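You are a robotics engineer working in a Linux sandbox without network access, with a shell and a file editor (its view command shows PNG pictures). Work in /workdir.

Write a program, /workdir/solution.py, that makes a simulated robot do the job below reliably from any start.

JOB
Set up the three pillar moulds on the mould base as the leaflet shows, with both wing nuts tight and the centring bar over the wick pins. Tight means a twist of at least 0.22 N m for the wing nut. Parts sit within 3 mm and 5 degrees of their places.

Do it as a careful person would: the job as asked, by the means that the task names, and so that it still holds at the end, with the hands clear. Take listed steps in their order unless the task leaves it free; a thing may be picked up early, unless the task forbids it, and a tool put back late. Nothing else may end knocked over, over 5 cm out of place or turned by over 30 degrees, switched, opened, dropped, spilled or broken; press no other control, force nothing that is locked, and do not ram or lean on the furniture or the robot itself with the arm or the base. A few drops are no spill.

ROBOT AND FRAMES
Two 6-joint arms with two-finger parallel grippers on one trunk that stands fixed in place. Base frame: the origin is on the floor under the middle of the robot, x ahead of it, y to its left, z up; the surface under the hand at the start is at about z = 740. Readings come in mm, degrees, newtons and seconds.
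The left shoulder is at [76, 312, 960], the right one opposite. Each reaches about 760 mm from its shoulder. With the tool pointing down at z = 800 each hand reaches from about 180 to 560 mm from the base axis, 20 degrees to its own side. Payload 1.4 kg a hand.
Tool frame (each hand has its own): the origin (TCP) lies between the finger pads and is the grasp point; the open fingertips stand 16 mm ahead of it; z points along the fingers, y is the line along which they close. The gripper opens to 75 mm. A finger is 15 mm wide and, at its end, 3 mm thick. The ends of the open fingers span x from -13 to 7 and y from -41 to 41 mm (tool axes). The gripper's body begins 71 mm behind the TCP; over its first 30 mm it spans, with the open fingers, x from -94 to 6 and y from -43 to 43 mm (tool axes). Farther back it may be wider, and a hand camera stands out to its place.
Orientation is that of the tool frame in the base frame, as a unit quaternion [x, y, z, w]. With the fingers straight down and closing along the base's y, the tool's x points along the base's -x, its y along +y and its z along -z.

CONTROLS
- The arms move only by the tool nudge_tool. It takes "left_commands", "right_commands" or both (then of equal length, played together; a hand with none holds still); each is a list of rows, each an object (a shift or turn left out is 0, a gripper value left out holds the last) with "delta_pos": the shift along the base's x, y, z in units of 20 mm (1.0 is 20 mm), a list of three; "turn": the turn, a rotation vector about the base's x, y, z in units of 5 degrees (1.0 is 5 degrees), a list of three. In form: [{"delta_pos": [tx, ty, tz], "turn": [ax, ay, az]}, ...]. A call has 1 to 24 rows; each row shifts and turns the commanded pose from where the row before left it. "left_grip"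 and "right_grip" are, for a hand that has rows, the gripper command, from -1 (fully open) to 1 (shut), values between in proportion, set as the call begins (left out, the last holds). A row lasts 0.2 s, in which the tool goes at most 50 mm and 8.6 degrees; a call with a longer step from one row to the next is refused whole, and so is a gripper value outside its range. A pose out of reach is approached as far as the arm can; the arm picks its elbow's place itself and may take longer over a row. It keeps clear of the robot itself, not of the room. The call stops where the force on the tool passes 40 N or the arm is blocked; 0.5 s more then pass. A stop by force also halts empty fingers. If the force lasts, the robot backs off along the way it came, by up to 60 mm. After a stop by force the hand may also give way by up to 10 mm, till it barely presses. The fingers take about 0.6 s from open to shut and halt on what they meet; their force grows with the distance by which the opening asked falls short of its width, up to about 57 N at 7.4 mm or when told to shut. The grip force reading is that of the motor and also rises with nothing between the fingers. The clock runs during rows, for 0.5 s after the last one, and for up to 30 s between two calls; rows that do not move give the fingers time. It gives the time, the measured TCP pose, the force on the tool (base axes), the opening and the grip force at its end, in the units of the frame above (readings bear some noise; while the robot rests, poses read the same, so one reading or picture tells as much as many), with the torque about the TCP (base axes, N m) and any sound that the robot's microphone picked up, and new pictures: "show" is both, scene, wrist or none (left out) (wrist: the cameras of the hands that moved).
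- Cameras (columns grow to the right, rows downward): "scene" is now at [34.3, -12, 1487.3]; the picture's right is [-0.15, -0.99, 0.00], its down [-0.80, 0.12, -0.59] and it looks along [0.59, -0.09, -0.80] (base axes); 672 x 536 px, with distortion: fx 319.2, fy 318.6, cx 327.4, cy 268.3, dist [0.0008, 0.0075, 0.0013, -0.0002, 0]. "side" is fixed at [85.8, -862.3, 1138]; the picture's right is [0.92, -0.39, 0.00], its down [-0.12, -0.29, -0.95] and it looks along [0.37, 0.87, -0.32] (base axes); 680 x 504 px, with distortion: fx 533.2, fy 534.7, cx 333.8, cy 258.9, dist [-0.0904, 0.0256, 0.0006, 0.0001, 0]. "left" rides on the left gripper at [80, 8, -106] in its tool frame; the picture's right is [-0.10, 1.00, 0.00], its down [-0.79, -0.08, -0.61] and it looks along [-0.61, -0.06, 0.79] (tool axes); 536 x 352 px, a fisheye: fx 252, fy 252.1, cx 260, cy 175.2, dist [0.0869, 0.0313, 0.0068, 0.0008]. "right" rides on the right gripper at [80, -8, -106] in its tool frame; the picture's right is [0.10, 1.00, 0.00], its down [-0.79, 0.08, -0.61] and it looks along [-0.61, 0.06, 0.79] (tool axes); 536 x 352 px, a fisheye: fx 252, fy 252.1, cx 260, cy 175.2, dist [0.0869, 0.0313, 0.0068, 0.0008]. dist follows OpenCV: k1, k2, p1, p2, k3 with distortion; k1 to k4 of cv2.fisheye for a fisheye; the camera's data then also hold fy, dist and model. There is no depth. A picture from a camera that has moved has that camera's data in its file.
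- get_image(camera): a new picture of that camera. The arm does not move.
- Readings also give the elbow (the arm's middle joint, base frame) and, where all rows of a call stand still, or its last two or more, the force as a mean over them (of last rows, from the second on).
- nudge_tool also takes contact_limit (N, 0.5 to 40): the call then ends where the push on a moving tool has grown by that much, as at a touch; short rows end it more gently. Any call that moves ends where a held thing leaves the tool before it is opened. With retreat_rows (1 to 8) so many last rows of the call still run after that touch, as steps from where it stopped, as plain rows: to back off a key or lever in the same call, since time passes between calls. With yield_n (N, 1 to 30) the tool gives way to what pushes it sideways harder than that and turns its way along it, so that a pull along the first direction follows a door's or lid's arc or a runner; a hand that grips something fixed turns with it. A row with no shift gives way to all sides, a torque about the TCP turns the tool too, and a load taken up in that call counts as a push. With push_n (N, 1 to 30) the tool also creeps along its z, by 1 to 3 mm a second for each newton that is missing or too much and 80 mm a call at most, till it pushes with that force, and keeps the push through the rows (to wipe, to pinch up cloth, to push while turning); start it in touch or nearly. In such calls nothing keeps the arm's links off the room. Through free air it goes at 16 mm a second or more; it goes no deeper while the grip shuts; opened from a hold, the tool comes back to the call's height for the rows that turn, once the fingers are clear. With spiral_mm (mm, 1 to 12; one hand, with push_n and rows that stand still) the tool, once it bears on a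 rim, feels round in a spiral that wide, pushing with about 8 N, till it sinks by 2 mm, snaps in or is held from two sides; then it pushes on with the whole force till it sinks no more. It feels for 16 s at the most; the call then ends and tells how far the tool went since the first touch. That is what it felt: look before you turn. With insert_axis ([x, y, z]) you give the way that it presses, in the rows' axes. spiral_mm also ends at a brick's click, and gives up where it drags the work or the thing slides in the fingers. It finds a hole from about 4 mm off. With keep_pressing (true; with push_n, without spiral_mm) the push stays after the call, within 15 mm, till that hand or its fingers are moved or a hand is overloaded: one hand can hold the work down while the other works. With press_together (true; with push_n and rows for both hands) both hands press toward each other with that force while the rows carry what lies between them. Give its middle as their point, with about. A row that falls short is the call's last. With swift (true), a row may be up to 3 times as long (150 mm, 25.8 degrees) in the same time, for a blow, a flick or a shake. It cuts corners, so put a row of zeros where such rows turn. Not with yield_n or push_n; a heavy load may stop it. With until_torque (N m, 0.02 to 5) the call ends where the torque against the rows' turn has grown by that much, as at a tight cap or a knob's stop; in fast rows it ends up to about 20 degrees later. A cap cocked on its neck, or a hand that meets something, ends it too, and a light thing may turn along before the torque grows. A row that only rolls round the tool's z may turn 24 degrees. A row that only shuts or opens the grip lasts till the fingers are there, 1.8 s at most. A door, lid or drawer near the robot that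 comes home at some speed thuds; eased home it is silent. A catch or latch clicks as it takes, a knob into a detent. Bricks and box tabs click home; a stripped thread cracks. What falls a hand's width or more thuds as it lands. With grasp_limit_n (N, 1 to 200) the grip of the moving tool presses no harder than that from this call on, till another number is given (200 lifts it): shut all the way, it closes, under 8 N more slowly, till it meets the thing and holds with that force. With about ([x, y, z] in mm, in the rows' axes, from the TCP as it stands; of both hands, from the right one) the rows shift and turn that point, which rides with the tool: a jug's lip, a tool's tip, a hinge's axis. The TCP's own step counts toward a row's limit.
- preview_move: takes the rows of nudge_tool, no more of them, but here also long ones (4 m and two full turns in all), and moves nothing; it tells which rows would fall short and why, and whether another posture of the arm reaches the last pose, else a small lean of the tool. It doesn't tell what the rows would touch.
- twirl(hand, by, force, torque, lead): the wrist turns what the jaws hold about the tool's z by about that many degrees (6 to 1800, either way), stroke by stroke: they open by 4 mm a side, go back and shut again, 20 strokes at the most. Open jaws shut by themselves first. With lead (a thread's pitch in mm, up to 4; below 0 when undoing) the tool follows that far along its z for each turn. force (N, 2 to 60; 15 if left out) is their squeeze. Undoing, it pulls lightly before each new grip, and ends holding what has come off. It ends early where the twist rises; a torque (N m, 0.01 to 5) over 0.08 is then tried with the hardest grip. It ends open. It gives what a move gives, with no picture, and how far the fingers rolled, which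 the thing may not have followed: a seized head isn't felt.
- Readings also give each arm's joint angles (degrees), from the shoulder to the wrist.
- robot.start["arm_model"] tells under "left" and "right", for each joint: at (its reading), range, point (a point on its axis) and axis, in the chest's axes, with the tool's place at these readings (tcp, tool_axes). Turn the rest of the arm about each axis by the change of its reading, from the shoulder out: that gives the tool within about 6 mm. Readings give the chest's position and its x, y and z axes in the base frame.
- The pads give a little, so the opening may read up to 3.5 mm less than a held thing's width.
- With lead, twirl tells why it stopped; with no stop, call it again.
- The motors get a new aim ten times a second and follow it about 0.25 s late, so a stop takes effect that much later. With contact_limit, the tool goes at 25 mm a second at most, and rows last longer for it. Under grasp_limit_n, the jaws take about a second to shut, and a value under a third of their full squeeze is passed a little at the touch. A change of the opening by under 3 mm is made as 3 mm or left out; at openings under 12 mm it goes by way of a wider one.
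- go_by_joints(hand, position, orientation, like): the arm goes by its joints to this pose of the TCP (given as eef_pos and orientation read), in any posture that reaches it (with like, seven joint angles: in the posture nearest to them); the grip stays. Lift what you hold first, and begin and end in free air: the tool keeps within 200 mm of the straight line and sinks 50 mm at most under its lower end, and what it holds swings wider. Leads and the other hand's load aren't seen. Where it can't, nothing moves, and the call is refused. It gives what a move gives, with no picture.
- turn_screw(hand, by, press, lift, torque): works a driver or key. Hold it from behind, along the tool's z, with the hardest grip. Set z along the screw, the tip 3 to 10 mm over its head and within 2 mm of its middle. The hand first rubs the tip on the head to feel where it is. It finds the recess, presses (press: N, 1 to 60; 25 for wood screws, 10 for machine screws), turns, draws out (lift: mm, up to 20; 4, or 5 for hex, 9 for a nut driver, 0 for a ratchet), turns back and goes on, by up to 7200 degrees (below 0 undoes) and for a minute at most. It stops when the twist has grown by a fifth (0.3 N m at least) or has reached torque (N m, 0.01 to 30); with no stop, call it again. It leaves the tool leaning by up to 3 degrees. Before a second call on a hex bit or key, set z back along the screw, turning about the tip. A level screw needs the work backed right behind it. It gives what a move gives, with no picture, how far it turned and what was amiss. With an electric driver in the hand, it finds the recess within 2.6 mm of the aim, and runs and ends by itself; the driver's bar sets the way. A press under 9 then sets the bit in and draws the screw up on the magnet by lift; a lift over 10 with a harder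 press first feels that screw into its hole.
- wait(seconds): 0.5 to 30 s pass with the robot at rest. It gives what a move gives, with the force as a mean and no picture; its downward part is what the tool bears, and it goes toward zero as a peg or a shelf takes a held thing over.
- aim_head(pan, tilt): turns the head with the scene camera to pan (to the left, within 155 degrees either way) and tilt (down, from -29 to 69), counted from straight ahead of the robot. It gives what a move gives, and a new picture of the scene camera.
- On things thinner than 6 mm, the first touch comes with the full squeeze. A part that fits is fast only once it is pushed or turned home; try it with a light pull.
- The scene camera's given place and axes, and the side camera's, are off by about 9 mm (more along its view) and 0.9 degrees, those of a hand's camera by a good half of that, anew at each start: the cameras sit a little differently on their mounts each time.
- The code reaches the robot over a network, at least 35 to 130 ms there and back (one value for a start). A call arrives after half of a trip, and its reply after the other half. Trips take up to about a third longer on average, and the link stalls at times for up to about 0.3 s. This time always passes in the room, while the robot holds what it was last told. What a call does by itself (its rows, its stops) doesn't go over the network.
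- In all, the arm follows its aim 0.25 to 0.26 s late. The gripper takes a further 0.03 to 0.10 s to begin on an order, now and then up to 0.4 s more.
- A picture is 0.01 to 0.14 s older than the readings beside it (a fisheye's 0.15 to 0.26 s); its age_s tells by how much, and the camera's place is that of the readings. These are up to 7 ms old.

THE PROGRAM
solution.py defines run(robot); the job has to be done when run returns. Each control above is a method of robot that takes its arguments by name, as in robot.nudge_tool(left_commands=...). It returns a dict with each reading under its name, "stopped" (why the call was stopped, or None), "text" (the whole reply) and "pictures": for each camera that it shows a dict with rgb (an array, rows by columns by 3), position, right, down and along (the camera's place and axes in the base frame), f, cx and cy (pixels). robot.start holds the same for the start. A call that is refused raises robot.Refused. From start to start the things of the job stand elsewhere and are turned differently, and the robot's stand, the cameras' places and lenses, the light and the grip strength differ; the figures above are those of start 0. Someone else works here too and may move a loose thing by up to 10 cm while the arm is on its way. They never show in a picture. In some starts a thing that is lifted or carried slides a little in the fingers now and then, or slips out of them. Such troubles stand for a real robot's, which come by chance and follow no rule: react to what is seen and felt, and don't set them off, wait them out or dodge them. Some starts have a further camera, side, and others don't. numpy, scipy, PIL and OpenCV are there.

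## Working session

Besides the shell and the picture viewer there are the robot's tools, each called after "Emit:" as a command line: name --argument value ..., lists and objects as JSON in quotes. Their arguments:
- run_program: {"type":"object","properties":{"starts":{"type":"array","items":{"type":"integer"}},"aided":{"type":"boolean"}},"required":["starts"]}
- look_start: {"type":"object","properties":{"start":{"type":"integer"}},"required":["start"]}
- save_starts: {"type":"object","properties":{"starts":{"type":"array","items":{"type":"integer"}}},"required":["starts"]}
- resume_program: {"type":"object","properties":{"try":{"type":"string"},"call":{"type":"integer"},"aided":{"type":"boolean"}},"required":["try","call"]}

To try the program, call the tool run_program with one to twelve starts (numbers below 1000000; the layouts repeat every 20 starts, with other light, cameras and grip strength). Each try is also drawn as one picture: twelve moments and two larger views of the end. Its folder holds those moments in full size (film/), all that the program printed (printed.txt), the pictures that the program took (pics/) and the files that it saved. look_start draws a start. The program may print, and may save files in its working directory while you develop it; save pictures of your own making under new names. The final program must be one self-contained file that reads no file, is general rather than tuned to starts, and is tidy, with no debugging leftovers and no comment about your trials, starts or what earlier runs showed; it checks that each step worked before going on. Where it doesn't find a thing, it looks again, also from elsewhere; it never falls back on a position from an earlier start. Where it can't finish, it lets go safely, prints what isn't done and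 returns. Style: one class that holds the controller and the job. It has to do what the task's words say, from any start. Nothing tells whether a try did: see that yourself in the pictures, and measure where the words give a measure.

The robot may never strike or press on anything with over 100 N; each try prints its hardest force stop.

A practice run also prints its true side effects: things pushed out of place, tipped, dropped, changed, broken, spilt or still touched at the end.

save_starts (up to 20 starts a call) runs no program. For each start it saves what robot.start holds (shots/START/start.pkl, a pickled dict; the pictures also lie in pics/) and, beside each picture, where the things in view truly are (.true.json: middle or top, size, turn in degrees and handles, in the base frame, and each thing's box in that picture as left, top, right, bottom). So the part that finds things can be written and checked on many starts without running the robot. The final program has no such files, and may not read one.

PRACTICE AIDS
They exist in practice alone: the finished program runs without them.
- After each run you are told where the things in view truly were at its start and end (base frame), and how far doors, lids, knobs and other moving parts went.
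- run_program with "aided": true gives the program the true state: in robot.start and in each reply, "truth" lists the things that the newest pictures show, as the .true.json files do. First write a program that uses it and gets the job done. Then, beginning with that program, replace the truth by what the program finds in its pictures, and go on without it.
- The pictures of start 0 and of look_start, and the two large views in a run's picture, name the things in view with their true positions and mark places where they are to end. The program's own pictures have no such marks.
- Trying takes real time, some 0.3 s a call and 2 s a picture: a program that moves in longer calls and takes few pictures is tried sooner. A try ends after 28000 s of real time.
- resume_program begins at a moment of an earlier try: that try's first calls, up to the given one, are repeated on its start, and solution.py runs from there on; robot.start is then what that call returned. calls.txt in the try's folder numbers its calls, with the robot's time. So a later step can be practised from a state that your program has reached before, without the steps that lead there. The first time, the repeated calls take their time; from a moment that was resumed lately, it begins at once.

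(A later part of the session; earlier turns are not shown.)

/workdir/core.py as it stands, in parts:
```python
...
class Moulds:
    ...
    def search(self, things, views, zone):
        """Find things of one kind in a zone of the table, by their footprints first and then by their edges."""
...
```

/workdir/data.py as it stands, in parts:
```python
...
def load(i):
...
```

```bash
cd /workdir; cat > lm2.py <<'E'
import pickle,sys,numpy as np
for d in sys.argv[1:]:
    S=pickle.load(open(f'runs/{d}/snaps.pkl','rb')); last={}
    for s in S:
        for t in s['truth'] or []:
            if 'board' in t['name'] or 'base' in t['name']:
                p=t['centre'][:2]+[t['yaw']]
                if t['name'] in last and np.abs(np.subtract(p,last[t['name']][1])).max()>1: print(d,t['name'],last[t['name']],s['n'],p)
                last[t['name']]=s['n'],p
E
python lm2.py 036_start12 036_start3 036_start7 036_start9; grep -n "^>>\|^==" runs/036_start16/log.txt | cut -c1-200 | head -90
```

```text
036_start12 clamp board (786, [460.0, -445.0, -90.0]) 797 [451.0, -446.0, -88.0]
036_start3 clamp board (1054, [510.0, -445.0, -90.0]) 1065 [511.0, -447.0, -89.0]
036_start9 clamp board (717, [460.0, -495.0, -90.0]) 728 [471.0, -497.0, -90.0]
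71:== MARK calibrated call 100 t 197.7
72:>> SURVEY False ['large seal', 'medium seal', 'small seal', 'large tube', 'medium tube', 'small tube', 'clamp plate', 'wing nut', 'wing nut', 'centring bar']
249:>>   found large seal ([305.0, 372.0, 753.0], 0, 20) ([305.0, 370.0, 754.0], 118.0, 17)
250:>>   found medium seal ([276.0, 145.0, 747.0], 0, 4) ([276.0, 147.0, 754.0], -78.0, 20)
251:>>   found small seal ([275.0, 214.0, 750.0], 0, 12) ([276.0, 212.0, 754.0], 89.0, 25)
252:>>   found large wick pin ([501.0, 187.0, 814.0], 0, 0) ([501.0, 185.0, 814.0], -90.0, 1)
253:>>   found medium wick pin ([501.0, 256.0, 814.0], 0, 0) ([501.0, 254.0, 814.0], -90.0, 1)
254:>>   found small wick pin ([501.0, 326.0, 814.0], 0, 0) ([501.0, 324.0, 814.0], -90.0, 1)
255:>>   found large tube ([605.0, 314.0, 764.0], 84, 91) ([605.0, 313.0, 765.0], 85.0, 90)
256:>>   found medium tube ([407.0, 194.0, 788.0], 0, 1) ([407.0, 193.0, 789.0], -15.0, 0)
257:>>   found small tube ([458.0, 411.0, 757.0], 2, 90) ([458.0, 410.0, 757.0], -177.0, 90)
258:>>   found clamp plate ([410.0, -321.0, 760.0], 0, 0) ([410.0, -321.0, 761.0], 0.0, 0)
259:>>   found wing nut ([492.0, -242.0, 753.0], 64, 119) ([491.0, -243.0, 755.0], 65.0, 116)
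260:>>   found wing nut ([483.0, -175.0, 749.0], 51, 130) ([483.0, -175.0, 750.0], -131.0, 119)
261:>>   found centring bar ([346.0, -446.0, 745.0], 24, 4) ([346.0, -445.0, 746.0], 25.0, 0)
288:>> INSPECT large seal ([304.0, 371.0, 755.0], 0, 17) ([305.0, 370.0, 754.0], 118.0, 17)
289:>> PLAN large seal left cost 2.4 final True grasp 3 [303.8 369.6 749.3] [337.2  27.1 759.2] tilts 15 12 0
309:>> hover [-0.1 -0.2 11.3  0.3  0.1 -0.2] [-0.4, 0.1, -1.0]
316:>> HOLD [ 0.1 -0.3 -1.1 -1.4 -0.4 -0. ] ([338.0, 26.0, 776.0], -47, 1) ([340.0, 25.0, 776.0], 37.0, 1)
321:>> hover [-0.1  0.9  5.7  0.1  0.1 -0.1] [-1.2, 1.1, 0.1]
328:>> HOLD [-0.1 -0.1 -0.7 -0.8 -1.1 -0. ] ([337.0, 28.0, 771.0], -47, 1) ([338.0, 26.0, 772.0], 37.0, 1)
332:>> hover [-0.6  0.1  3.7  0.1 -0.1 -0.2] [1.3, 0.2, -0.4]
336:>> lower [ 0.5 -1.7  0.7 -0.2 -0.2 -0.2] [-2.0, 1.0, 3.6]
339:>> press [ 0.9 -1.7  0.8 -0.4 -0.1 -0.1] [0.5, -0.3, 0.4]
343:>> PUSH True [ 0.9 -1.5  0.8 -0.2 -0.1 -0.2] [0.1, 0.4, 0.7]
344:>>   is ([339.0, 24.0, 768.0], 37.0, 1)
352:>> SEAT large seal True ([337.0, 27.0, 766.0], -47, 0) ([339.0, 25.0, 767.0], 37.0, 3)
354:== MARK large seal call 177 t 345.2
379:>> INSPECT medium seal ([274.0, 148.0, 755.0], -2, 21) ([276.0, 147.0, 754.0], -78.0, 20)
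380:>> PLAN medium seal right cost 2.1 final True grasp 3 [276.5 148.4 749.1] [350.5 -31.4 759.2] tilts 28 12 0
402:>> hover [ 1.5 -0.1 12.   0.  -0.  -0. ] [-0.7, 0.0, -0.1]
409:>> HOLD [ 2.2 -0.6  1.4  0.1 -0.1  0. ] ([350.0, -32.0, 774.0], 42, 0) ([351.0, -33.0, 776.0], -108.0, 7)
414:>> hover [-1.2  1.2  4.6  0.1  0.   0. ] [0.9, 0.3, -0.2]
421:>> HOLD [ 2.1 -0.3  1.1  1.   1.1 -0. ] ([350.0, -30.0, 771.0], 42, 2) ([351.0, -31.0, 772.0], -108.0, 6)
426:>> hover [ 0.5 -0.   4.1  0.1 -0.  -0.1] [0.7, 0.2, 0.3]
430:>> lower [ 0.3 -0.1  0.4  0.1 -0.  -0.1] [-0.7, -2.3, 3.9]
433:>> press [ 0.1  0.4  0.7 -0.   0.2  0.1] [-0.9, -1.1, 0.2]
437:>> PUSH True [-0.1  0.3  0.7  0.1  0.2  0.3] [-0.5, -0.2, -0.2]
438:>>   is ([351.0, -32.0, 769.0], -108.0, 7)
446:>> SEAT medium seal True ([351.0, -31.0, 766.0], 42, 0) ([352.0, -31.0, 767.0], -108.0, 3)
448:== MARK medium seal call 225 t 421.3
473:>> INSPECT small seal ([273.0, 214.0, 756.0], 1, 15) ([275.0, 212.0, 754.0], 89.0, 25)
474:>> PLAN small seal right cost 2.8 final True grasp 10 [274.8 213.8 749.7] [363.8 -89.9 759.2] tilts 20 12 0
492:>> SETBACK small seal the fingers did not close on it call 246
518:>> INSPECT small seal ([274.0, 213.0, 755.0], 89, 23) ([275.0, 212.0, 754.0], 89.0, 25)
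519:>> PLAN small seal right cost 3.6 final True grasp 11 [276.4 213.  749. ] [363.8 -89.9 759.2] tilts 9 24 0
538:>> SETBACK small seal the fingers did not close on it call 269
564:>> INSPECT small seal ([273.0, 214.0, 752.0], 147, 25) ([275.0, 212.0, 754.0], 89.0, 25)
565:>> SETBACK small seal things are not where they were call 277
566:>> SURVEY False ['clamp plate']
635:>>   found small seal ([273.0, 214.0, 752.0], 147, 25) ([275.0, 212.0, 754.0], 89.0, 25)
636:>>   found large wick pin ([501.0, 187.0, 814.0], 0, 0) ([500.0, 185.0, 814.0], -90.0, 1)
637:>>   found medium wick pin ([501.0, 256.0, 814.0], 0, 0) ([501.0, 254.0, 814.0], -90.0, 1)
638:>>   found small wick pin ([501.0, 326.0, 814.0], 0, 0) ([501.0, 324.0, 814.0], -90.0, 1)
639:>>   found large tube ([605.0, 314.0, 764.0], 84, 91) ([605.0, 313.0, 765.0], 85.0, 90)
640:>>   found medium tube ([407.0, 194.0, 788.0], 0, 1) ([407.0, 193.0, 789.0], -15.0, 0)
641:>>   found small tube ([458.0, 411.0, 757.0], 2, 90) ([458.0, 410.0, 757.0], -177.0, 90)
642:>>   found clamp plate None ([410.0, -321.0, 761.0], 0.0, 0)
643:>>   found wing nut ([492.0, -242.0, 753.0], 64, 119) ([491.0, -243.0, 755.0], 65.0, 116)
644:>>   found wing nut ([483.0, -175.0, 749.0], 51, 130) ([483.0, -175.0, 750.0], -131.0, 119)
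645:>>   found centring bar ([346.0, -446.0, 745.0], 24, 4) ([346.0, -445.0, 746.0], 25.0, 0)
670:>> INSPECT small seal ([273.0, 214.0, 755.0], 147, 0) ([275.0, 212.0, 754.0], 89.0, 25)
671:>> PLAN small seal right cost 2.7 final True grasp 11 [273.4 213.5 749. ] [363.8 -89.9 759.2] tilts 24 24 0
688:>> SETBACK small seal the fingers did not close on it call 333
713:>> INSPECT small seal None ([275.0, 212.0, 754.0], 89.0, 25)
714:>> SETBACK small seal things are not where they were call 341
715:>> SURVEY False ['small seal', 'medium tube', 'clamp plate']
808:>>   found small seal None ([275.0, 212.0, 754.0], 89.0, 25)
809:>>   found large wick pin ([501.0, 187.0, 814.0], 0, 0) ([500.0, 185.0, 814.0], -90.0, 1)
810:>>   found medium wick pin ([501.0, 256.0, 814.0], 0, 0) ([501.0, 254.0, 814.0], -90.0, 1)
811:>>   found small wick pin ([501.0, 326.0, 814.0], 0, 0) ([501.0, 324.0, 814.0], -90.0, 1)
812:>>   found large tube ([605.0, 314.0, 764.0], 84, 91) ([605.0, 313.0, 765.0], 85.0, 90)
813:>>   found medium tube ([406.0, 194.0, 789.0], -15, 1) ([407.0, 193.0, 789.0], -15.0, 0)
814:>>   found small tube ([458.0, 411.0, 757.0], 2, 90) ([458.0, 410.0, 757.0], -177.0, 90)
815:>>   found clamp plate None ([410.0, -321.0, 761.0], 0.0, 0)
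816:>>   found wing nut ([492.0, -242.0, 753.0], 64, 119) ([491.0, -243.0, 755.0], 65.0, 116)
817:>>   found wing nut None ([483.0, -175.0, 750.0], -131.0, 119)
818:>>   found centring bar ([346.0, -446.0, 745.0], 24, 4) ([346.0, -445.0, 746.0], 25.0, 0)
819:>> SURVEY True ['small seal', 'clamp plate', 'wing nut']
1008:>>   found small seal ([275.0, 213.0, 751.0], 0, 14) ([275.0, 212.0, 754.0], 89.0, 25)
1009:>>   found large wick pin ([501.0, 187.0, 814.0], 0, 0) ([500.0, 185.0, 814.0], -90.0, 1)
1010:>>   found medium wick pin ([501.0, 256.0, 814.0], 0, 0) ([501.0, 254.0, 814.0], -90.0, 1)
1011:>>   found small wick pin ([501.0, 326.0, 814.0], 0, 0) ([501.0, 324.0, 814.0], -90.0, 1)
1012:>>   found large tube ([605.0, 314.0, 764.0], 84, 90) ([605.0, 313.0, 765.0], 85.0, 90)
1013:>>   found medium tube ([406.0, 194.0, 789.0], -2, 1) ([407.0, 193.0, 789.0], -15.0, 0)
1014:>>   found small tube ([458.0, 411.0, 757.0], 2, 90) ([458.0, 410.0, 757.0], -177.0, 90)
1015:>>   found clamp plate ([410.0, -321.0, 760.0], 0, 1) ([410.0, -321.0, 761.0], 0.0, 0)
1016:>>   found wing nut ([492.0, -243.0, 752.0], -114, 118) ([491.0, -243.0, 755.0], 65.0, 116)
1017:>>   found wing nut ([483.0, -177.0, 748.0], -136, 79) ([483.0, -175.0, 750.0], -131.0, 119)
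1018:>>   found centring bar ([346.0, -447.0, 743.0], 24, 3) ([346.0, -445.0, 746.0], 25.0, 0)
```

```bash
cd /workdir; sed -n 448,600p runs/036_start16/log.txt | cut -c1-170
```

```text
== MARK medium seal call 225 t 421.3
226 426.2 nudge r n21  [ 118.5 -398.8  990.9] F[1.  0.  0.4] o15.0 
227 428.8 nudge l n9  [273.4 212.1 827. ] F[ 0.5  0.6 -0.1] o14.5 
228 429.9 wait r n0 {'seconds': 0.5} [ 118.4 -398.7  990.8] F[ 0.7 -0.5  1.2] o15.0 
   fit#606 seal board pic[229] score 0.83 seen 660 d [ 0.9 -0.8 -0.2  0.1 -0.  -0.2]
   fit#607 seal board pic[229] score 0.83 seen 660 d [ 0.8 -0.8 -0.2  0.1 -0.  -0.2]
230 434.9 nudge l n20  [257.3 262.6 842.7] F[ 0.  -1.6  0.7] o14.5 
231 436.0 wait r n0 {'seconds': 0.5} [ 118.2 -398.7  990.7] F[ 1.4 -0.3  0. ] o15.0 
   fit#608 seal board pic[232] score 0.81 seen 797 d [ 1.3  0.7 -0.4  0.1 -0.1  0. ]
   fit#609 seal board pic[232] score 0.81 seen 797 d [ 1.3  0.7 -0.4  0.1 -0.   0. ]
   fit#610 small seal pic[229, 232] score 0.65 seen 308 d [-0.7  0.3 -0.4  1.8 -8.8 -0.2]
   fit#611 small seal pic[229, 232] score 0.68 seen 309 d [ -0.6   0.1   0.7   2.  -14.9   0.5]
   fit#612 small seal pic[229, 232] score 0.67 seen 305 d [-1.9  0.8  4.8  6.8 -1.5  2.3]
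   fit#613 small seal pic[229, 232] score 0.67 seen 305 d [-1.8  0.8  4.8  7.1 -1.3  2.1]
   fit#614 small seal pic[229, 232] score 0.63 seen 309 d [ 0.5  0.6 -0.1 -0.  -0.  -0.1]
   fit#615 large wick pin pic[229, 232] score 0.91 seen 173 d [ 0.4 -0.4 -0.4  2.9  2.7 -0. ]
   fit#616 medium wick pin pic[229, 232] score 0.70 seen 200 d [ 1.1 -0.2 -1.   4.   5.6  4. ]
   fit#617 small wick pin pic[229, 232] score 0.00 seen 0 d [0. 0. 0. 0. 0. 0.]
   fit#618 large tube pic[229, 232] score 0.57 seen 50 d [ 0.6 -0.5  0.8 -0.1 -1.   1. ]
   fit#619 medium tube pic[229, 232] score 0.79 seen 354 d [-1.8  0.1  1.2  0.3  0.2  7.8]
   fit#620 small tube pic[229, 232] score 0.84 seen 15 d [-0.7  0.4 -0.2  0.1  0.  -0.4]
   fit#621 clamp plate pic[229, 232] score 0.49 seen 65 d [-0.1  0.1 -0.4 -0.  -1.4 -0.3]
   fit#622 wing nut pic[229, 232] score 0.00 seen 0 d [0. 0. 0. 0. 0. 0.]
   fit#623 wing nut pic[229, 232] score 0.00 seen 0 d [0. 0. 0. 0. 0. 0.]
   fit#624 centring bar pic[229, 232] score 0.00 seen 0 d [ 0.2  0.1 -0.3 -0.7  2.1  0.2]
>> INSPECT small seal ([273.0, 214.0, 756.0], 1, 15) ([275.0, 212.0, 754.0], 89.0, 25)
>> PLAN small seal right cost 2.8 final True grasp 10 [274.8 213.8 749.7] [363.8 -89.9 759.2] tilts 20 12 0
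233 440.3 nudge l n14  [173.7 299.8 988.7] F[-0.2 -0.3 -0.5] o14.5 
234 441.4 nudge r n1 {'right_grip': 0.4933333333333333, 'grasp_limit_n': 200} [ 117.8 -398.6  990.5] F[ 0.8 -0.3  0.8] o18.9 
235 446.9 nudge r n24  [308.9 145.7 860.9] F[-2.9 -6.6 -0.7] o18.9 
236 447.8 nudge r n6  [287.9 164.6 852.4] F[1.8 3.4 1.7] o18.9  | right hand out of reach, approached as far as the arm can: row 1 (row 1: the arm would meet the other ar
237 448.9 wait r n0 {'seconds': 0.5} [288.1 164.4 852.2] F[-0.5 -0.6  0.2] o18.9 
   fit#625 seal board pic[238] score 0.80 seen 1025 d [ 1.1  0.7 -1.2  0.4 -0.3 -0.2]
   fit#626 seal board pic[238] score 0.80 seen 1025 d [ 1.1  0.7 -1.2  0.4 -0.3 -0.2]
   fit#627 small seal pic[238] score 0.53 seen 138 d [ 0.2  0.  -0.2 -0.1 -0.  -0.3]
   fit#628 small seal pic[238] score 0.53 seen 138 d [ 0.1  0.1 -0.2 -0.  -0.  -0.3]
239 450.1 nudge r n13  [286.4 165.7 848.1] F[-3.2 -7.6 -1.1] o18.9  | right hand out of reach, approached as far as the arm can: row 1 (row 1: the arm would meet the othe
240 450.9 nudge r n14  [286.3 166.7 847.4] F[-1.  -4.3 -0.4] o18.9  | right hand out of reach, approached as far as the arm can: row 1 (row 1: the arm would meet the othe
241 452.8 nudge r n15  [271.9 182.6 817.9] F[-0.6 -1.  -0.1] o18.9  | right hand out of reach, approached as far as the arm can: row 6 (row 6: the arm would meet the othe
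242 453.6 nudge r n10  [271.9 182.7 817.9] F[ 0.1 -0.7  0.6] o18.9  | right hand out of reach, approached as far as the arm can: row 1 (row 1: the arm would meet the othe
243 454.4 nudge r n10  [271.8 182.7 817.9] F[ 0.8 -0.6 -0.3] o18.9  | right hand out of reach, approached as far as the arm can: row 1 (row 1: the arm would meet the othe
244 456.1 nudge r n1 {'right_grip': 1.0, 'grasp_limit_n': 20} [271.9 184.2 816.4] F[-0.1  1.5 -0.4] o0.0 
245 457.1 nudge r n1 {'right_grip': 0.4933333333333333, 'grasp_limit_n': 200} [271.9 183.4 817. ] F[-0.8 -2.6  0.4] o19.1 
246 458.0 nudge r n7  [271.9 183.5 817. ] F[-0.8 -2.  -0.7] o19.1  | right hand out of reach, approached as far as the arm can: row 1 (row 1: the arm would meet the other
>> SETBACK small seal the fingers did not close on it call 246
247 463.4 nudge r n24  [ 160.9 -415.   992.6] F[1.8 0.6 1.3] o19.1 
248 465.1 nudge r n5  [ 116.7 -395.5  984.9] F[ 0.9 -0.2  0.4] o19.1 
249 467.9 nudge l n10  [272.6 213.1 832.3] F[0.1 0.4 0.7] o14.5 
250 469.1 wait r n0 {'seconds': 0.5} [ 116.7 -395.5  984.9] F[1.  0.4 1. ] o19.1 
   fit#629 seal board pic[251] score 0.81 seen 952 d [ 0.9  0.  -0.6  0.1 -0.   0.1]
   fit#630 seal board pic[251] score 0.81 seen 952 d [ 0.9  0.  -0.6  0.1 -0.   0.1]
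252 474.0 nudge l n20  [261.3 195.4 830.1] F[0.7 0.  1.6] o14.5 
253 475.2 wait r n0 {'seconds': 0.5} [ 116.6 -395.4  984.8] F[ 1.1 -1.   1.5] o19.1 
   fit#631 seal board pic[254] score 0.87 seen 865 d [ 1.3  0.2 -0.3  0.2  0.1 -0. ]
   fit#632 seal board pic[254] score 0.87 seen 865 d [ 1.3  0.2 -0.3  0.2  0.1 -0. ]
   fit#633 small seal pic[251, 254] score 0.75 seen 325 d [ 0.4 -0.4 -0.1  1.2  0.9  0.2]
   fit#634 small seal pic[251, 254] score 0.75 seen 325 d [ 0.4 -0.4 -0.   1.5  1.2 -1.1]
   fit#635 small seal pic[251, 254] score 0.84 seen 326 d [ 1.5 -0.9 -0.5 -4.9 -7.4 -1.7]
   fit#636 small seal pic[251, 254] score 0.84 seen 326 d [ 1.5 -0.9 -0.5 -4.8 -7.5 -2. ]
   fit#637 small seal pic[251, 254] score 0.74 seen 325 d [-0.1 -0.3 -0.   0.   0.  -0.6]
   fit#638 large wick pin pic[251, 254] score 0.81 seen 343 d [ 0.7 -0.8  1.2 -0.1 -1.6 -0.5]
   fit#639 medium wick pin pic[251, 254] score 0.72 seen 335 d [ 0.9 -0.3  0.   0.9 -1.5  3.6]
   fit#640 small wick pin pic[251, 254] score 0.83 seen 125 d [ 0.4  0.2 -0.   0.4  2.4 -1.6]
   fit#641 large tube pic[251, 254] score 0.70 seen 329 d [-1.1 -0.7  1.6  2.5 -0.7  0.4]
   fit#642 medium tube pic[251, 254] score 0.70 seen 451 d [-1.9 -0.6  1.2 -0.7  0.1 -5.7]
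   fit#643 small tube pic[251, 254] score 0.80 seen 220 d [-2.1 -0.8  0.4 -0.7 -2.   0.1]
   fit#644 clamp plate pic[251, 254] score 0.60 seen 222 d [-1.8 -0.5  0.1  0.6 -0.7  1.9]
   fit#645 wing nut pic[251, 254] score 0.00 seen 0 d [0. 0. 0. 0. 0. 0.]
   fit#646 wing nut pic[251, 254] score 0.00 seen 0 d [0. 0. 0. 0. 0. 0.]
   fit#647 centring bar pic[251, 254] score 0.86 seen 174 d [-1.9  0.2 -1.6 16.5  7.2 -1.3]
>> INSPECT small seal ([274.0, 213.0, 755.0], 89, 23) ([275.0, 212.0, 754.0], 89.0, 25)
>> PLAN small seal right cost 3.6 final True grasp 11 [276.4 213.  749. ] [363.8 -89.9 759.2] tilts 9 24 0
255 479.0 nudge l n11  [173.3 300.  988.9] F[ 0.7  0.7 -0.7] o14.5 
256 479.8 nudge r n1 {'right_grip': 0.4933333333333333, 'grasp_limit_n': 200} [ 116.5 -395.3  984.7] F[ 1.2 -0.1  1. ] o19.1 
257 485.4 nudge r n24  [415.  -23.3 910.8] F[-2.6 -2.7 -0.8] o19.1 
258 488.3 nudge r n11  [260.2 190.1 812.9] F[ 2.   6.7 -0.4] o19.1 
259 489.4 wait r n0 {'seconds': 0.5} [259.8 189.9 811.8] F[ 0.9  1.1 -0.7] o19.1 
260 490.6 wait r n0 {'seconds': 0.5} [259.8 189.9 811.8] F[ 0.2  1.5 -0.6] o19.1 
   fit#648 seal board pic[261] score 0.82 seen 428 d [ 0.2  0.1 -0.2  0.2  0.3 -0.1]
   fit#649 seal board pic[261] score 0.82 seen 428 d [ 0.2  0.1 -0.2  0.2  0.3 -0.1]
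   fit#650 small seal pic[261] score 0.74 seen 171 d [ 0.2  0.  -0.7 -0.1 -0.4 -0.4]
   fit#651 small seal pic[261] score 0.73 seen 171 d [ 0.2 -0.  -0.7 -0.1 -0.4 -0.4]
262 491.8 nudge r n5  [260.1 194.2 806.5] F[ 0.  -1.4  0.5] o19.1  | right hand out of reach, approached as far as the arm can: row 2 (row 2: the arm would meet the robot
263 492.6 nudge r n6  [260.5 194.1 806.7] F[-0.2 -2.   0. ] o19.1  | right hand out of reach, approached as far as the arm can: row 1 (row 1: the arm would meet the robot
264 493.5 nudge r n7  [260.5 194.1 806.7] F[-1.1 -2.5  0.2] o19.1  | right hand out of reach, approached as far as the arm can: row 1 (row 1: the arm would meet the robot
265 494.3 nudge r n7  [260.5 194.1 806.7] F[-1.3 -2.2  0. ] o19.1  | right hand out of reach, approached as far as the arm can: row 1 (row 1: the arm would meet the robot
266 495.1 nudge r n7  [260.5 194.2 806.7] F[-0.4 -1.7 -0.2] o19.1  | right hand out of reach, approached as far as the arm can: row 1 (row 1: the arm would meet the robot
267 496.6 nudge r n1 {'right_grip': 1.0, 'grasp_limit_n': 20} [259.9 193.3 802.6] F[0.5 0.7 0.5] o0.0 
268 497.6 nudge r n1 {'right_grip': 0.4933333333333333, 'grasp_limit_n': 200} [260.2 193.6 803.7] F[-0.2 -2.1 -0.2] o19.1 
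269 498.7 nudge r n7  [260.1 189.7 811.8] F[ 0.2  0.3 -1.1] o19.1  | right hand out of reach, approached as far as the arm can: row 2 (row 2: the arm would meet the other
>> SETBACK small seal the fingers did not close on it call 269
270 499.7 nudge r n24  [259.3 190.4 814.1] F[-1.1 -5.4 -0.5] o19.1  | right hand out of reach, approached as far as the arm can: row 1 (row 1: the arm would meet the othe
271 500.9 nudge r n11  [230.1 183.  819.2] F[-0.7 -4.9  0. ] o19.1  | right hand out of reach, approached as far as the arm can: row 2 (row 2: the arm would meet the robo
272 501.8 nudge l n9  [174.4 299.4 988.6] F[-1.   0.9  0.1] o14.5  | left hand out of reach, approached as far as the arm can: row 1 (row 1: the arm would meet the other 
273 502.9 wait r n0 {'seconds': 0.5} [230.2 183.  819.5] F[ 0.7 -0.4  0.4] o19.1 
   fit#652 seal board pic[274] score 0.73 seen 433 d [ 1.2 -0.5 -0.4 -0.   0.1 -0.1]
   fit#653 seal board pic[274] score 0.73 seen 433 d [ 1.2 -0.5 -0.4 -0.   0.1 -0.1]
275 504.1 nudge l n18  [175.8 299.4 988.1] F[-0.8  0.1  0.3] o14.5  | left hand out of reach, approached as far as the arm can: row 1 (row 1: the arm would meet the other
276 505.2 wait r n0 {'seconds': 0.5} [230.2 183.  819.6] F[1.3 0.5 0.4] o19.1 
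   fit#654 seal board pic[277] score 0.75 seen 433 d [ 1.4 -0.4 -0.9  0.   0.1 -0. ]
   fit#655 seal board pic[277] score 0.75 seen 433 d [ 1.4 -0.4 -0.9  0.   0.1 -0. ]
   fit#656 small seal pic[274, 277] score 0.65 seen 168 d [-1.8  0.  -0.9  5.   3.8 -0. ]
   fit#657 small seal pic[274, 277] score 0.65 seen 168 d [-1.8  0.  -0.9  5.   3.8 -0. ]
   fit#658 small seal pic[274, 277] score 0.65 seen 166 d [-0.3  0.5 -2.2 -0.2 -2.3  0.3]
   fit#659 small seal pic[274, 277] score 0.65 seen 166 d [-0.3  0.5 -2.2 -0.2 -2.3  0.3]
   fit#660 small seal pic[274, 277] score 0.58 seen 170 d [-1.4 -1.  -0.1  0.   0.  -0. ]
   fit#661 large wick pin pic[274, 277] score 0.00 seen 0 d [0. 0. 0. 0. 0. 0.]
   fit#662 medium wick pin pic[274, 277] score 0.87 seen 115 d [-0.2  0.1 -0.   1.3 -1.2 -0.9]
   fit#663 small wick pin pic[274, 277] score 0.00 seen 0 d [0. 0. 0. 0. 0. 0.]
   fit#664 large tube pic[274, 277] score 0.78 seen 63 d [ 0.6 -0.   0.5 -0.5 -0.7  0.6]
   fit#665 medium tube pic[274, 277] score 0.87 seen 27 d [-0.3  0.2 -0.2 -0.2 -0.1  0. ]
   fit#666 small tube pic[274, 277] score 0.73 seen 188 d [-0.7 -1.2  0.2 -2.5 -0.  -2.4]
   fit#667 clamp plate pic[274, 277] score 0.20 seen 802 d [ 0.9 -0.3  0.5  0.5 -3.5  1.3]
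   fit#668 wing nut pic[274, 277] score 0.12 seen 70 d [ 1.1 -0.3  1.  -1.1 -1.4  0.4]
   fit#669 wing nut pic[274, 277] score 0.26 seen 93 d [-1.   1.1 -1.6  1.  -2.5 -1.5]
   fit#670 centring bar pic[274, 277] score 0.41 seen 39 d [ 0.2  0.2 -0.1  0.5  0.5 -0.1]
>> INSPECT small seal ([273.0, 214.0, 752.0], 147, 25) ([275.0, 212.0, 754.0], 89.0, 25)
>> SETBACK small seal things are not where they were call 277
>> SURVEY False ['clamp plate']
278 506.6 nudge r n24  [230.1 183.  819.6] F[1.  0.5 0.8] o19.1  | right hand out of reach, approached as far as the arm can: row 1 (row 1: the arm would meet the other a
279 507.4 nudge r n10  [230.1 183.  819.6] F[ 0.8  0.9 -0.2] o19.1  | right hand out of reach, approached as far as the arm can: row 1 (row 1: the arm would meet the robo
280 512.2 nudge l n20  [390.7 209.8 986. ] F[-0.2  0.6  0.7] o14.5 
281 513.3 wait r n0 {'seconds': 0.5} [230.  183.1 819.7] F[0.6 0.6 0.5] o19.1 
   fit#671 seal board pic[282] score 0.74 seen 969 d [ 0.1 -0.5 -2.  -0.1 -0.7  0. ]
   fit#672 seal board pic[282] score 0.74 seen 969 d [ 0.1 -0.5 -2.  -0.1 -0.7  0. ]
283 516.4 nudge l n11  [406.  368.9 965.4] F[-1.7 -0.7 -1.4] o14.5 
284 517.6 wait r n0 {'seconds': 0.5} [229.8 183.1 819.7] F[0.5 1.5 0.7] o19.1 
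   fit#673 seal board pic[285] score 0.81 seen 899 d [ 0.3 -0.1 -0.8  0.1 -0.6  0.2]
   fit#674 seal board pic[285] score 0.81 seen 899 d [ 0.3 -0.1 -0.8  0.1 -0.6  0.2]
286 520.4 nudge l n10  [380.5 319.4 958.5] F[-0.1  0.9  0.3] o14.5 
287 521.6 wait r n0 {'seconds': 0.5} [229.7 183.1 819.7] F[ 1.1  1.1 -0.2] o19.1 
   fit#675 seal board pic[288] score 0.75 seen 781 d [ 0.7 -0.4 -1.5 -0.1  0.  -0.1]
   fit#676 seal board pic[288] score 0.75 seen 781 d [ 0.7 -0.4 -1.5 -0.1  0.  -0.1]
289 524.6 nudge l n11  [295.  255.6 966.6] F[ 0.2  0.4 -0.1] o14.5 
290 525.8 wait r n0 {'seconds': 0.5} [229.6 183.1 819.8] F[ 0.7  0.7 -0.1] o19.1 
   fit#677 seal board pic[291] score 0.52 seen 781 d [-0.6 -0.6  0.   0.1 -0.3 -0.1]
   fit#678 seal board pic[291] score 0.52 seen 781 d [-0.6 -0.6  0.   0.1 -0.3 -0.1]
292 528.3 nudge l n8  [406.3 141.1 968.3] F[-1.8  0.4 -2. ] o14.5 
293 529.4 wait r n0 {'seconds': 0.5} [229.5 183.2 819.8] F[ 0.3 -0.2  0.4] o19.1 
   fit#679 seal board pic[294] score 0.73 seen 948 d [-0.1  0.3 -1.6  0.5 -0.1 -0. ]
   fit#680 seal board pic[294] score 0.73 seen 948 d [-0.1  0.3 -1.6  0.5 -0.1 -0. ]
295 531.5 nudge l n11  [ 250.1  263.7 1010.4] F[ 0.8 -0.8  1.9] o14.5  | left hand out of reach, approached as far as the arm can: row 6 (row 6: the arm would meet the ot
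296 532.5 nudge r n18  [230.1 182.4 843.8] F[-0.3 -0.4 -1.9] o19.1  | right hand out of reach, approached as far as the arm can: row 1 (row 1: the arm would meet the othe
297 533.7 wait r n0 {'seconds': 0.5} [230.  182.4 843.6] F[ 0.1 -0.9 -0.2] o19.1 
   fit#681 clamp board pic[298] score 0.00 seen 0 d [0. 0. 0. 0. 0. 0.]
   fit#682 clamp board pic[298] score 0.00 seen 0 d [0. 0. 0. 0. 0. 0.]
299 534.8 nudge r n24  [229.9 182.5 843.7] F[-0.4 -0.2 -1. ] o19.1  | right hand out of reach, approached as far as the arm can: row 1 (row 1: the arm would meet the othe
300 535.9 wait r n0 {'seconds': 0.5} [229.9 182.5 843.8] F[ 0.1 -0.3 -0.4] o19.1 
   fit#683 clamp board pic[301] score 0.00 seen 0 d [0. 0. 0. 0. 0. 0.]
   fit#684 clamp board pic[301] score 0.00 seen 0 d [0. 0. 0. 0. 0. 0.]
302 537.0 nudge r n23  [229.8 182.6 843.8] F[-0.1  0.2 -0.9] o19.1  | right hand out of reach, approached as far as the arm can: row 1 (row 1: the arm would meet the othe
303 538.2 wait r n0 {'seconds': 0.5} [229.8 182.6 843.9] F[-0.4  0.5 -1. ] o19.1 
   fit#685 clamp board pic[304] score 0.00 seen 0 d [0. 0. 0. 0. 0. 0.]
```

```bash
cd /workdir; cat > oor.py <<'E'
import pickle,glob,sys,re,numpy as np
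np.set_printoptions(precision=0,suppress=True,linewidth=200)
for d in sorted(glob.glob(f'runs/{sys.argv[1]}_start*')):
    try: C=pickle.load(open(d+'/calls.pkl','rb'))
    except Exception: continue
    k0=0; Q={'left':[],'right':[]}
    for n,name,k,r in C:
        if name!='nudge_tool': continue
        s='left' if 'left_commands' in k else 'right'
        m=re.search(r'out of reach.*',r['text'])
        if m:
            k0+=1
            if k0<6: print(' ',d[5:],n,s[0],np.array(r[s+'_eef_pos']),np.array(r[s+'_joint angles']),m[0][45:190])
        else: Q[s].append(r[s+'_joint angles'][0])
    print(d[5:],k0,{s:(min(q),max(q)) for s,q in Q.items() if q})
E
python oor.py '03[2-6]'
```

```text
  032_start13 93 l [227. 307. 839.] [ -5.  -2.   0. 141.  42.  88.   4.] n: row 3 (row 3: the arm would meet the robot's body; short by 4.0 mm and 5.0 degrees)
  032_start13 143 r [258. 213. 852.] [68. 51.  0. 62. 39. 85. -5.] n: row 2 (row 2: the arm would meet the other arm; short by 26.0 mm and 0.0 degrees)
032_start13 2 {'left': (-40.0, 76.5), 'right': (-61.1, 68.2)}
  032_start3 802 r [ 670. -168. 1053.] [ 25.  54.   0.  81. -79. 134. -46.] n: row 21 (row 21: joint 4 at its end (1 is at the shoulder); short by 10.0 mm and 3.0 degrees)
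  032_start3 803 r [ 674. -166. 1034.] [ 25.  56.   0.  80. -78. 135. -46.] n: row 1 (row 1: joint 4 at its end (1 is at the shoulder); short by 26.0 mm and 0.0 degrees)
  032_start3 805 r [ 674. -166. 1034.] [ 25.  56.   0.  80. -78. 135. -46.] n: row 1 (row 1: joint 4 at its end (1 is at the shoulder); short by 9.0 mm and 1.0 degrees)
  032_start3 806 r [ 674. -166. 1034.] [ 25.  56.   0.  80. -78. 135. -46.] n: row 1 (row 1: joint 4 at its end (1 is at the shoulder); short by 7.0 mm and 1.0 degrees)
  032_start3 807 r [ 674. -166. 1032.] [ 25.  57.   0.  80. -78. 135. -46.] n: row 1 (row 1: joint 4 at its end (1 is at the shoulder); short by 9.0 mm and 1.0 degrees)
032_start3 106 {'left': (-28.6, 70.3), 'right': (-61.7, 54.0)}
032_start4 0 {'left': (-31.5, 69.8), 'right': (-60.8, 70.6)}
032_start8 0 {'left': (-23.2, 73.3), 'right': (-60.7, 72.1)}
033_start3 0 {'left': (-15.9, 65.7), 'right': (-59.5, 42.1)}
  034_start3 715 r [ 434. -149.  870.] [ 17.  34.   0.  86.  67.  90. 117.] n: row 12 (row 12: joint 6 at its end (1 is at the shoulder); short by 1.0 mm and 4.0 degrees)
  034_start3 717 r [ 434. -149.  870.] [ 16.  34.   0.  86.  67.  90. 117.] n: row 1 (row 1: joint 6 at its end (1 is at the shoulder); short by 2.0 mm and 5.0 degrees)
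034_start3 2 {'right': (-14.4, 34.5)}
035_start13 0 {'left': (-7.9, 36.7), 'right': (-59.8, 73.3)}
036_start10 0 {'left': (-28.9, 70.5), 'right': (-60.9, 63.2)}
  036_start12 839 r [ 583. -152.  874.] [ 12.  71.   0.  17.  77.  68. -44.] n: row 1 (row 1: the arm can't take that pose from this posture; short by 6.0 mm and 1.0 degrees)
  036_start12 876 r [ 558. -157.  837.] [ 12.  76.   0.  16.  82.  67. -45.] n: row 1 (row 1: the arm can't take that pose from this posture; short by 10.0 mm and 1.0 degrees)
036_start12 2 {'left': (-42.7, 77.4), 'right': (-61.4, 58.9)}
  036_start16 236 r [288. 165. 852.] [ 68.  54.   0.  56.  52.  98. -18.] n: row 1 (row 1: the arm would meet the other arm; short by 8.0 mm and 1.0 degrees)
  036_start16 239 r [286. 166. 848.] [ 68.  54.   0.  56.  52.  98. -18.] n: row 1 (row 1: the arm would meet the other arm; short by 4.0 mm and 0.0 degrees)
  036_start16 240 r [286. 167. 847.] [ 68.  54.   0.  56.  52.  98. -18.] n: row 1 (row 1: the arm would meet the other arm; short by 7.0 mm and 1.0 degrees)
  036_start16 241 r [272. 183. 818.] [ 70.  58.   0.  56.  48.  98. -19.] n: row 6 (row 6: the arm would meet the other arm; short by 8.0 mm and 1.0 degrees)
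  036_start16 242 r [272. 183. 818.] [ 70.  58.   0.  56.  48.  98. -19.] n: row 1 (row 1: the arm would meet the other arm; short by 8.0 mm and 1.0 degrees)
036_start16 81 {'left': (-24.2, 71.6), 'right': (-60.7, 80.0)}
036_start3 0 {'left': (-28.5, 70.6), 'right': (-61.9, 53.7)}
036_start5 0 {'left': (-38.7, 64.9), 'right': (-60.5, 74.6)}
  036_start7 150 r [239. 162. 798.] [ 69.  54.   0.  67.  44.  85. -20.] n: row 6 (row 6: the arm would meet the other arm; short by 5.0 mm and 0.0 degrees)
  036_start7 151 r [239. 162. 798.] [ 69.  54.   0.  67.  44.  85. -20.] n: row 1 (row 1: the arm would meet the other arm; short by 38.0 mm and 0.0 degrees)
036_start7 2 {'left': (-31.8, 70.8), 'right': (-60.2, 68.9)}
036_start9 0 {'left': (-36.1, 76.6), 'right': (-61.0, 60.5)}
```

```bash
cd /workdir; sed -n 3040,3136p runs/036_start3/log.txt | grep -v "nudge\|wait\|board pic" | cut -c1-170 | tail -48; sed -n 1664,1688p runs/036_start9/log.txt | grep "wing" | cut -c1-150; python - <<'E'
import pickle,numpy as np
s=pickle.load(open('runs/036_start9/start.pkl','rb'))
print(s['arm_model']['right']['range'], s['arm_model']['left']['range'])
E
```

```text
>>   bar [ 1.  -1.1  3.7 -0.4 -0.3 -0.1] [0.5, 0.1, 3.3] (array([-76.6, 262.3,  15. ]), -246.0, 2)
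>>   bar [ 1.8 -0.7  3.5 -0.4 -0.1  0.3] [-1.5, 0.2, 4.1] (array([-76.6, 262.3,  16. ]), -245.0, 2)
>> lower [ 1.8 -0.7 -0.7 -0.4 -0.1  0.3] [-1.5, 0.2, 4.1]
   fit#1638 centring bar pic[1710, 1713] score 0.21 seen 1113 d [-2.3 -0.9 -0.4  0.6  0.2 -0.2]
   fit#1639 centring bar pic[1710, 1713] score 0.17 seen 1241 d [-0.7 -0.6  0.6 -0.9  1.  -0.8]
   fit#1640 centring bar pic[1710, 1713] score 0.18 seen 902 d [-12.8   2.8  -5.5  -0.    9.5  -0.1]
   fit#1641 centring bar pic[1710, 1713] score 0.18 seen 1243 d [-1.7 -0.2  1.2 -0.7  1.3 -0. ]
   fit#1642 centring bar pic[1710, 1713] score 0.21 seen 1254 d [-0.2 -0.9  0.1  0.1 -0.  -0.6]
>> INSPECT centring bar None ([410.0, -441.0, 755.0], -97.0, 0)
>> SETBACK centring bar things are not where they were call 1713
>> SURVEY False ['centring bar']
   fit#1663 leaflet pic[1717, 1720, 1723, 1726, 1729, 1733, 1736, 1739, 1742, 1745] score 0.73 seen 2620 d [-2.5 -0.4  0.4 -0.1  0.3 -0. ]
   fit#1664 centring bar pic[1717, 1720, 1723, 1726, 1729, 1733, 1736, 1739, 1742, 1745] score 0.53 seen 1454 d [ -1.7  -5.  -10.  -13.6  -1.   -1.5]
   fit#1665 centring bar pic[1717, 1720, 1723, 1726, 1729, 1733, 1736, 1739, 1742, 1745] score 0.60 seen 766 d [ 2.8 -0.5 -6.1 -0.3  7.4  1.4]
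   fit#1666 centring bar pic[1717, 1720, 1723, 1726, 1729, 1733, 1736, 1739, 1742, 1745] score 0.61 seen 844 d [ 2.   0.3 -5.  -1.7  7.6  0.5]
   fit#1667 centring bar pic[1717, 1720, 1723, 1726, 1729, 1733, 1736, 1739, 1742, 1745] score 0.64 seen 766 d [ 2.9 -1.  -6.1 -1.   6.9  1. ]
   fit#1668 centring bar pic[1717, 1720, 1723, 1726, 1729, 1733, 1736, 1739, 1742, 1745] score 0.37 seen 1364 d [ 0.8 -1.7 -2.3 -6.7 -0.7  1.3]
   fit#1669 centring bar pic[1717, 1720, 1723, 1726, 1729, 1733, 1736, 1739, 1742, 1745] score 0.37 seen 1117 d [-0.4 -1.4 -1.5 -1.5  0.7  0.9]
   fit#1670 centring bar pic[1717, 1720, 1723, 1726, 1729, 1733, 1736, 1739, 1742, 1745] score 0.60 seen 766 d [ 2.4 -0.5 -6.1 -0.3  7.4  1.4]
   fit#1671 centring bar pic[1717, 1720, 1723, 1726, 1729, 1733, 1736, 1739, 1742, 1745] score 0.63 seen 759 d [ 2.6 -2.3 -5.7 -1.3  6.8  0.9]
   fit#1672 centring bar pic[1717, 1720, 1723, 1726, 1729, 1733, 1736, 1739, 1742, 1745] score 0.50 seen 1277 d [  3.9   0.5   0.    1.5 -17.9   1.2]
   fit#1673 centring bar pic[1717, 1720, 1723, 1726, 1729, 1733, 1736, 1739, 1742, 1745] score 0.35 seen 1398 d [-0.7 -1.6  1.5 -8.   3.1 -0.9]
   fit#1674 centring bar pic[1717, 1720, 1723, 1726, 1729, 1733, 1736, 1739, 1742, 1745] score 0.44 seen 1165 d [  4.3  -2.2  -1.3  -0.2 -16.9   1. ]
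   fit#1675 centring bar pic[1717, 1720, 1723, 1726, 1729, 1733, 1736, 1739, 1742, 1745] score 0.38 seen 2030 d [-2.  -1.6  0.1 -9.7  0.1  1.3]
>>   found centring bar ([650.0, 123.0, 749.0], 94, 7) ([410.0, -441.0, 755.0], -97.0, 0)
   fit#1680 centring bar pic[1749, 1752] score 0.49 seen 1089 d [ 2.6  0.   4.3 -0.2  1.2  0.4]
   fit#1681 centring bar pic[1749, 1752] score 0.31 seen 661 d [ 2.2 -0.8 -2.3  0.6  1.9  0.3]
   fit#1682 centring bar pic[1749, 1752] score 0.59 seen 610 d [1.4 1.  0.6 0.4 1.9 0.3]
   fit#1683 centring bar pic[1749, 1752] score 0.59 seen 603 d [1.4 1.  0.6 0.4 1.6 0.3]
   fit#1684 centring bar pic[1749, 1752] score 0.31 seen 737 d [ 0.4 -0.2 -0.7  0.1  0.2 -0. ]
>> INSPECT centring bar ([652.0, 124.0, 749.0], 94, 8) ([410.0, -441.0, 755.0], -97.0, 0)
>> SETBACK centring bar no grasp is in reach call 1752
== MARK wing nut call 869 t 1382.5
   fit#1127 wing nut pic[872, 875] score 0.65 seen 217 d [-0.9 -1.2  0.4  4.6 -1.9  5.6]
   fit#1128 wing nut pic[872, 875] score 0.65 seen 217 d [-1.6 -0.2 -0.2  1.2 -5.9  4.2]
   fit#1129 wing nut pic[872, 875] score 0.65 seen 218 d [-2.1 -0.7 -0.6  7.2 -9.1  1.9]
   fit#1130 wing nut pic[872, 875] score 0.65 seen 217 d [-0.3  0.6  0.7 -5.1  2.5  4.8]
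   fit#1131 wing nut pic[872, 875] score 0.65 seen 218 d [-1.5 -0.5 -0.2  6.3 -6.7 -2.2]
   fit#1132 wing nut pic[872, 875] score 0.47 seen 212 d [-0.5  1.6 -2.1  1.7 -9.8  6.9]
   fit#1133 wing nut pic[872, 875] score 0.66 seen 217 d [ 0.2 -1.8  1.7 13.8  6.1  2.3]
   fit#1134 wing nut pic[872, 875] score 0.66 seen 216 d [-2.   2.3 -0.5 -8.  -9.3 -7.7]
   fit#1135 wing nut pic[872, 875] score 0.36 seen 231 d [ 3.4  0.8  1.7 -3.5  5.3  1.7]
   fit#1136 wing nut pic[872, 875] score 0.37 seen 225 d [ 2.1  1.9 -0.8 -5.7  6.8 -9.7]
   fit#1137 wing nut pic[872, 875] score 0.66 seen 217 d [ 1.  -1.5  1.4  3.  -1.6  2.6]
   fit#1138 wing nut pic[872, 875] score 0.66 seen 217 d [ 1.  -1.5  1.4  3.  -1.6  2.5]
   fit#1139 wing nut pic[872, 875] score 0.32 seen 237 d [ 0.9  1.9  0.1 -0.  -0.  -0.3]
>> INSPECT wing nut ([365.0, -393.0, 754.0], -73, 137) ([377.0, -392.0, 754.0], 106.0, 137)
>> SETBACK wing nut no grasp is in reach call 875
[[-148.0, 173.0], [-88.0, 118.0], [0.0, 0.0], [2.0, 175.0], [-88.0, 88.0], [2.0, 178.0], [-118.0, 118.0]] [[-148.0, 173.0], [-88.0, 118.0], [0.0, 0.0], [2.0, 175.0], [-88.0, 88.0], [2.0, 178.0], [-118.0, 118.0]]
```

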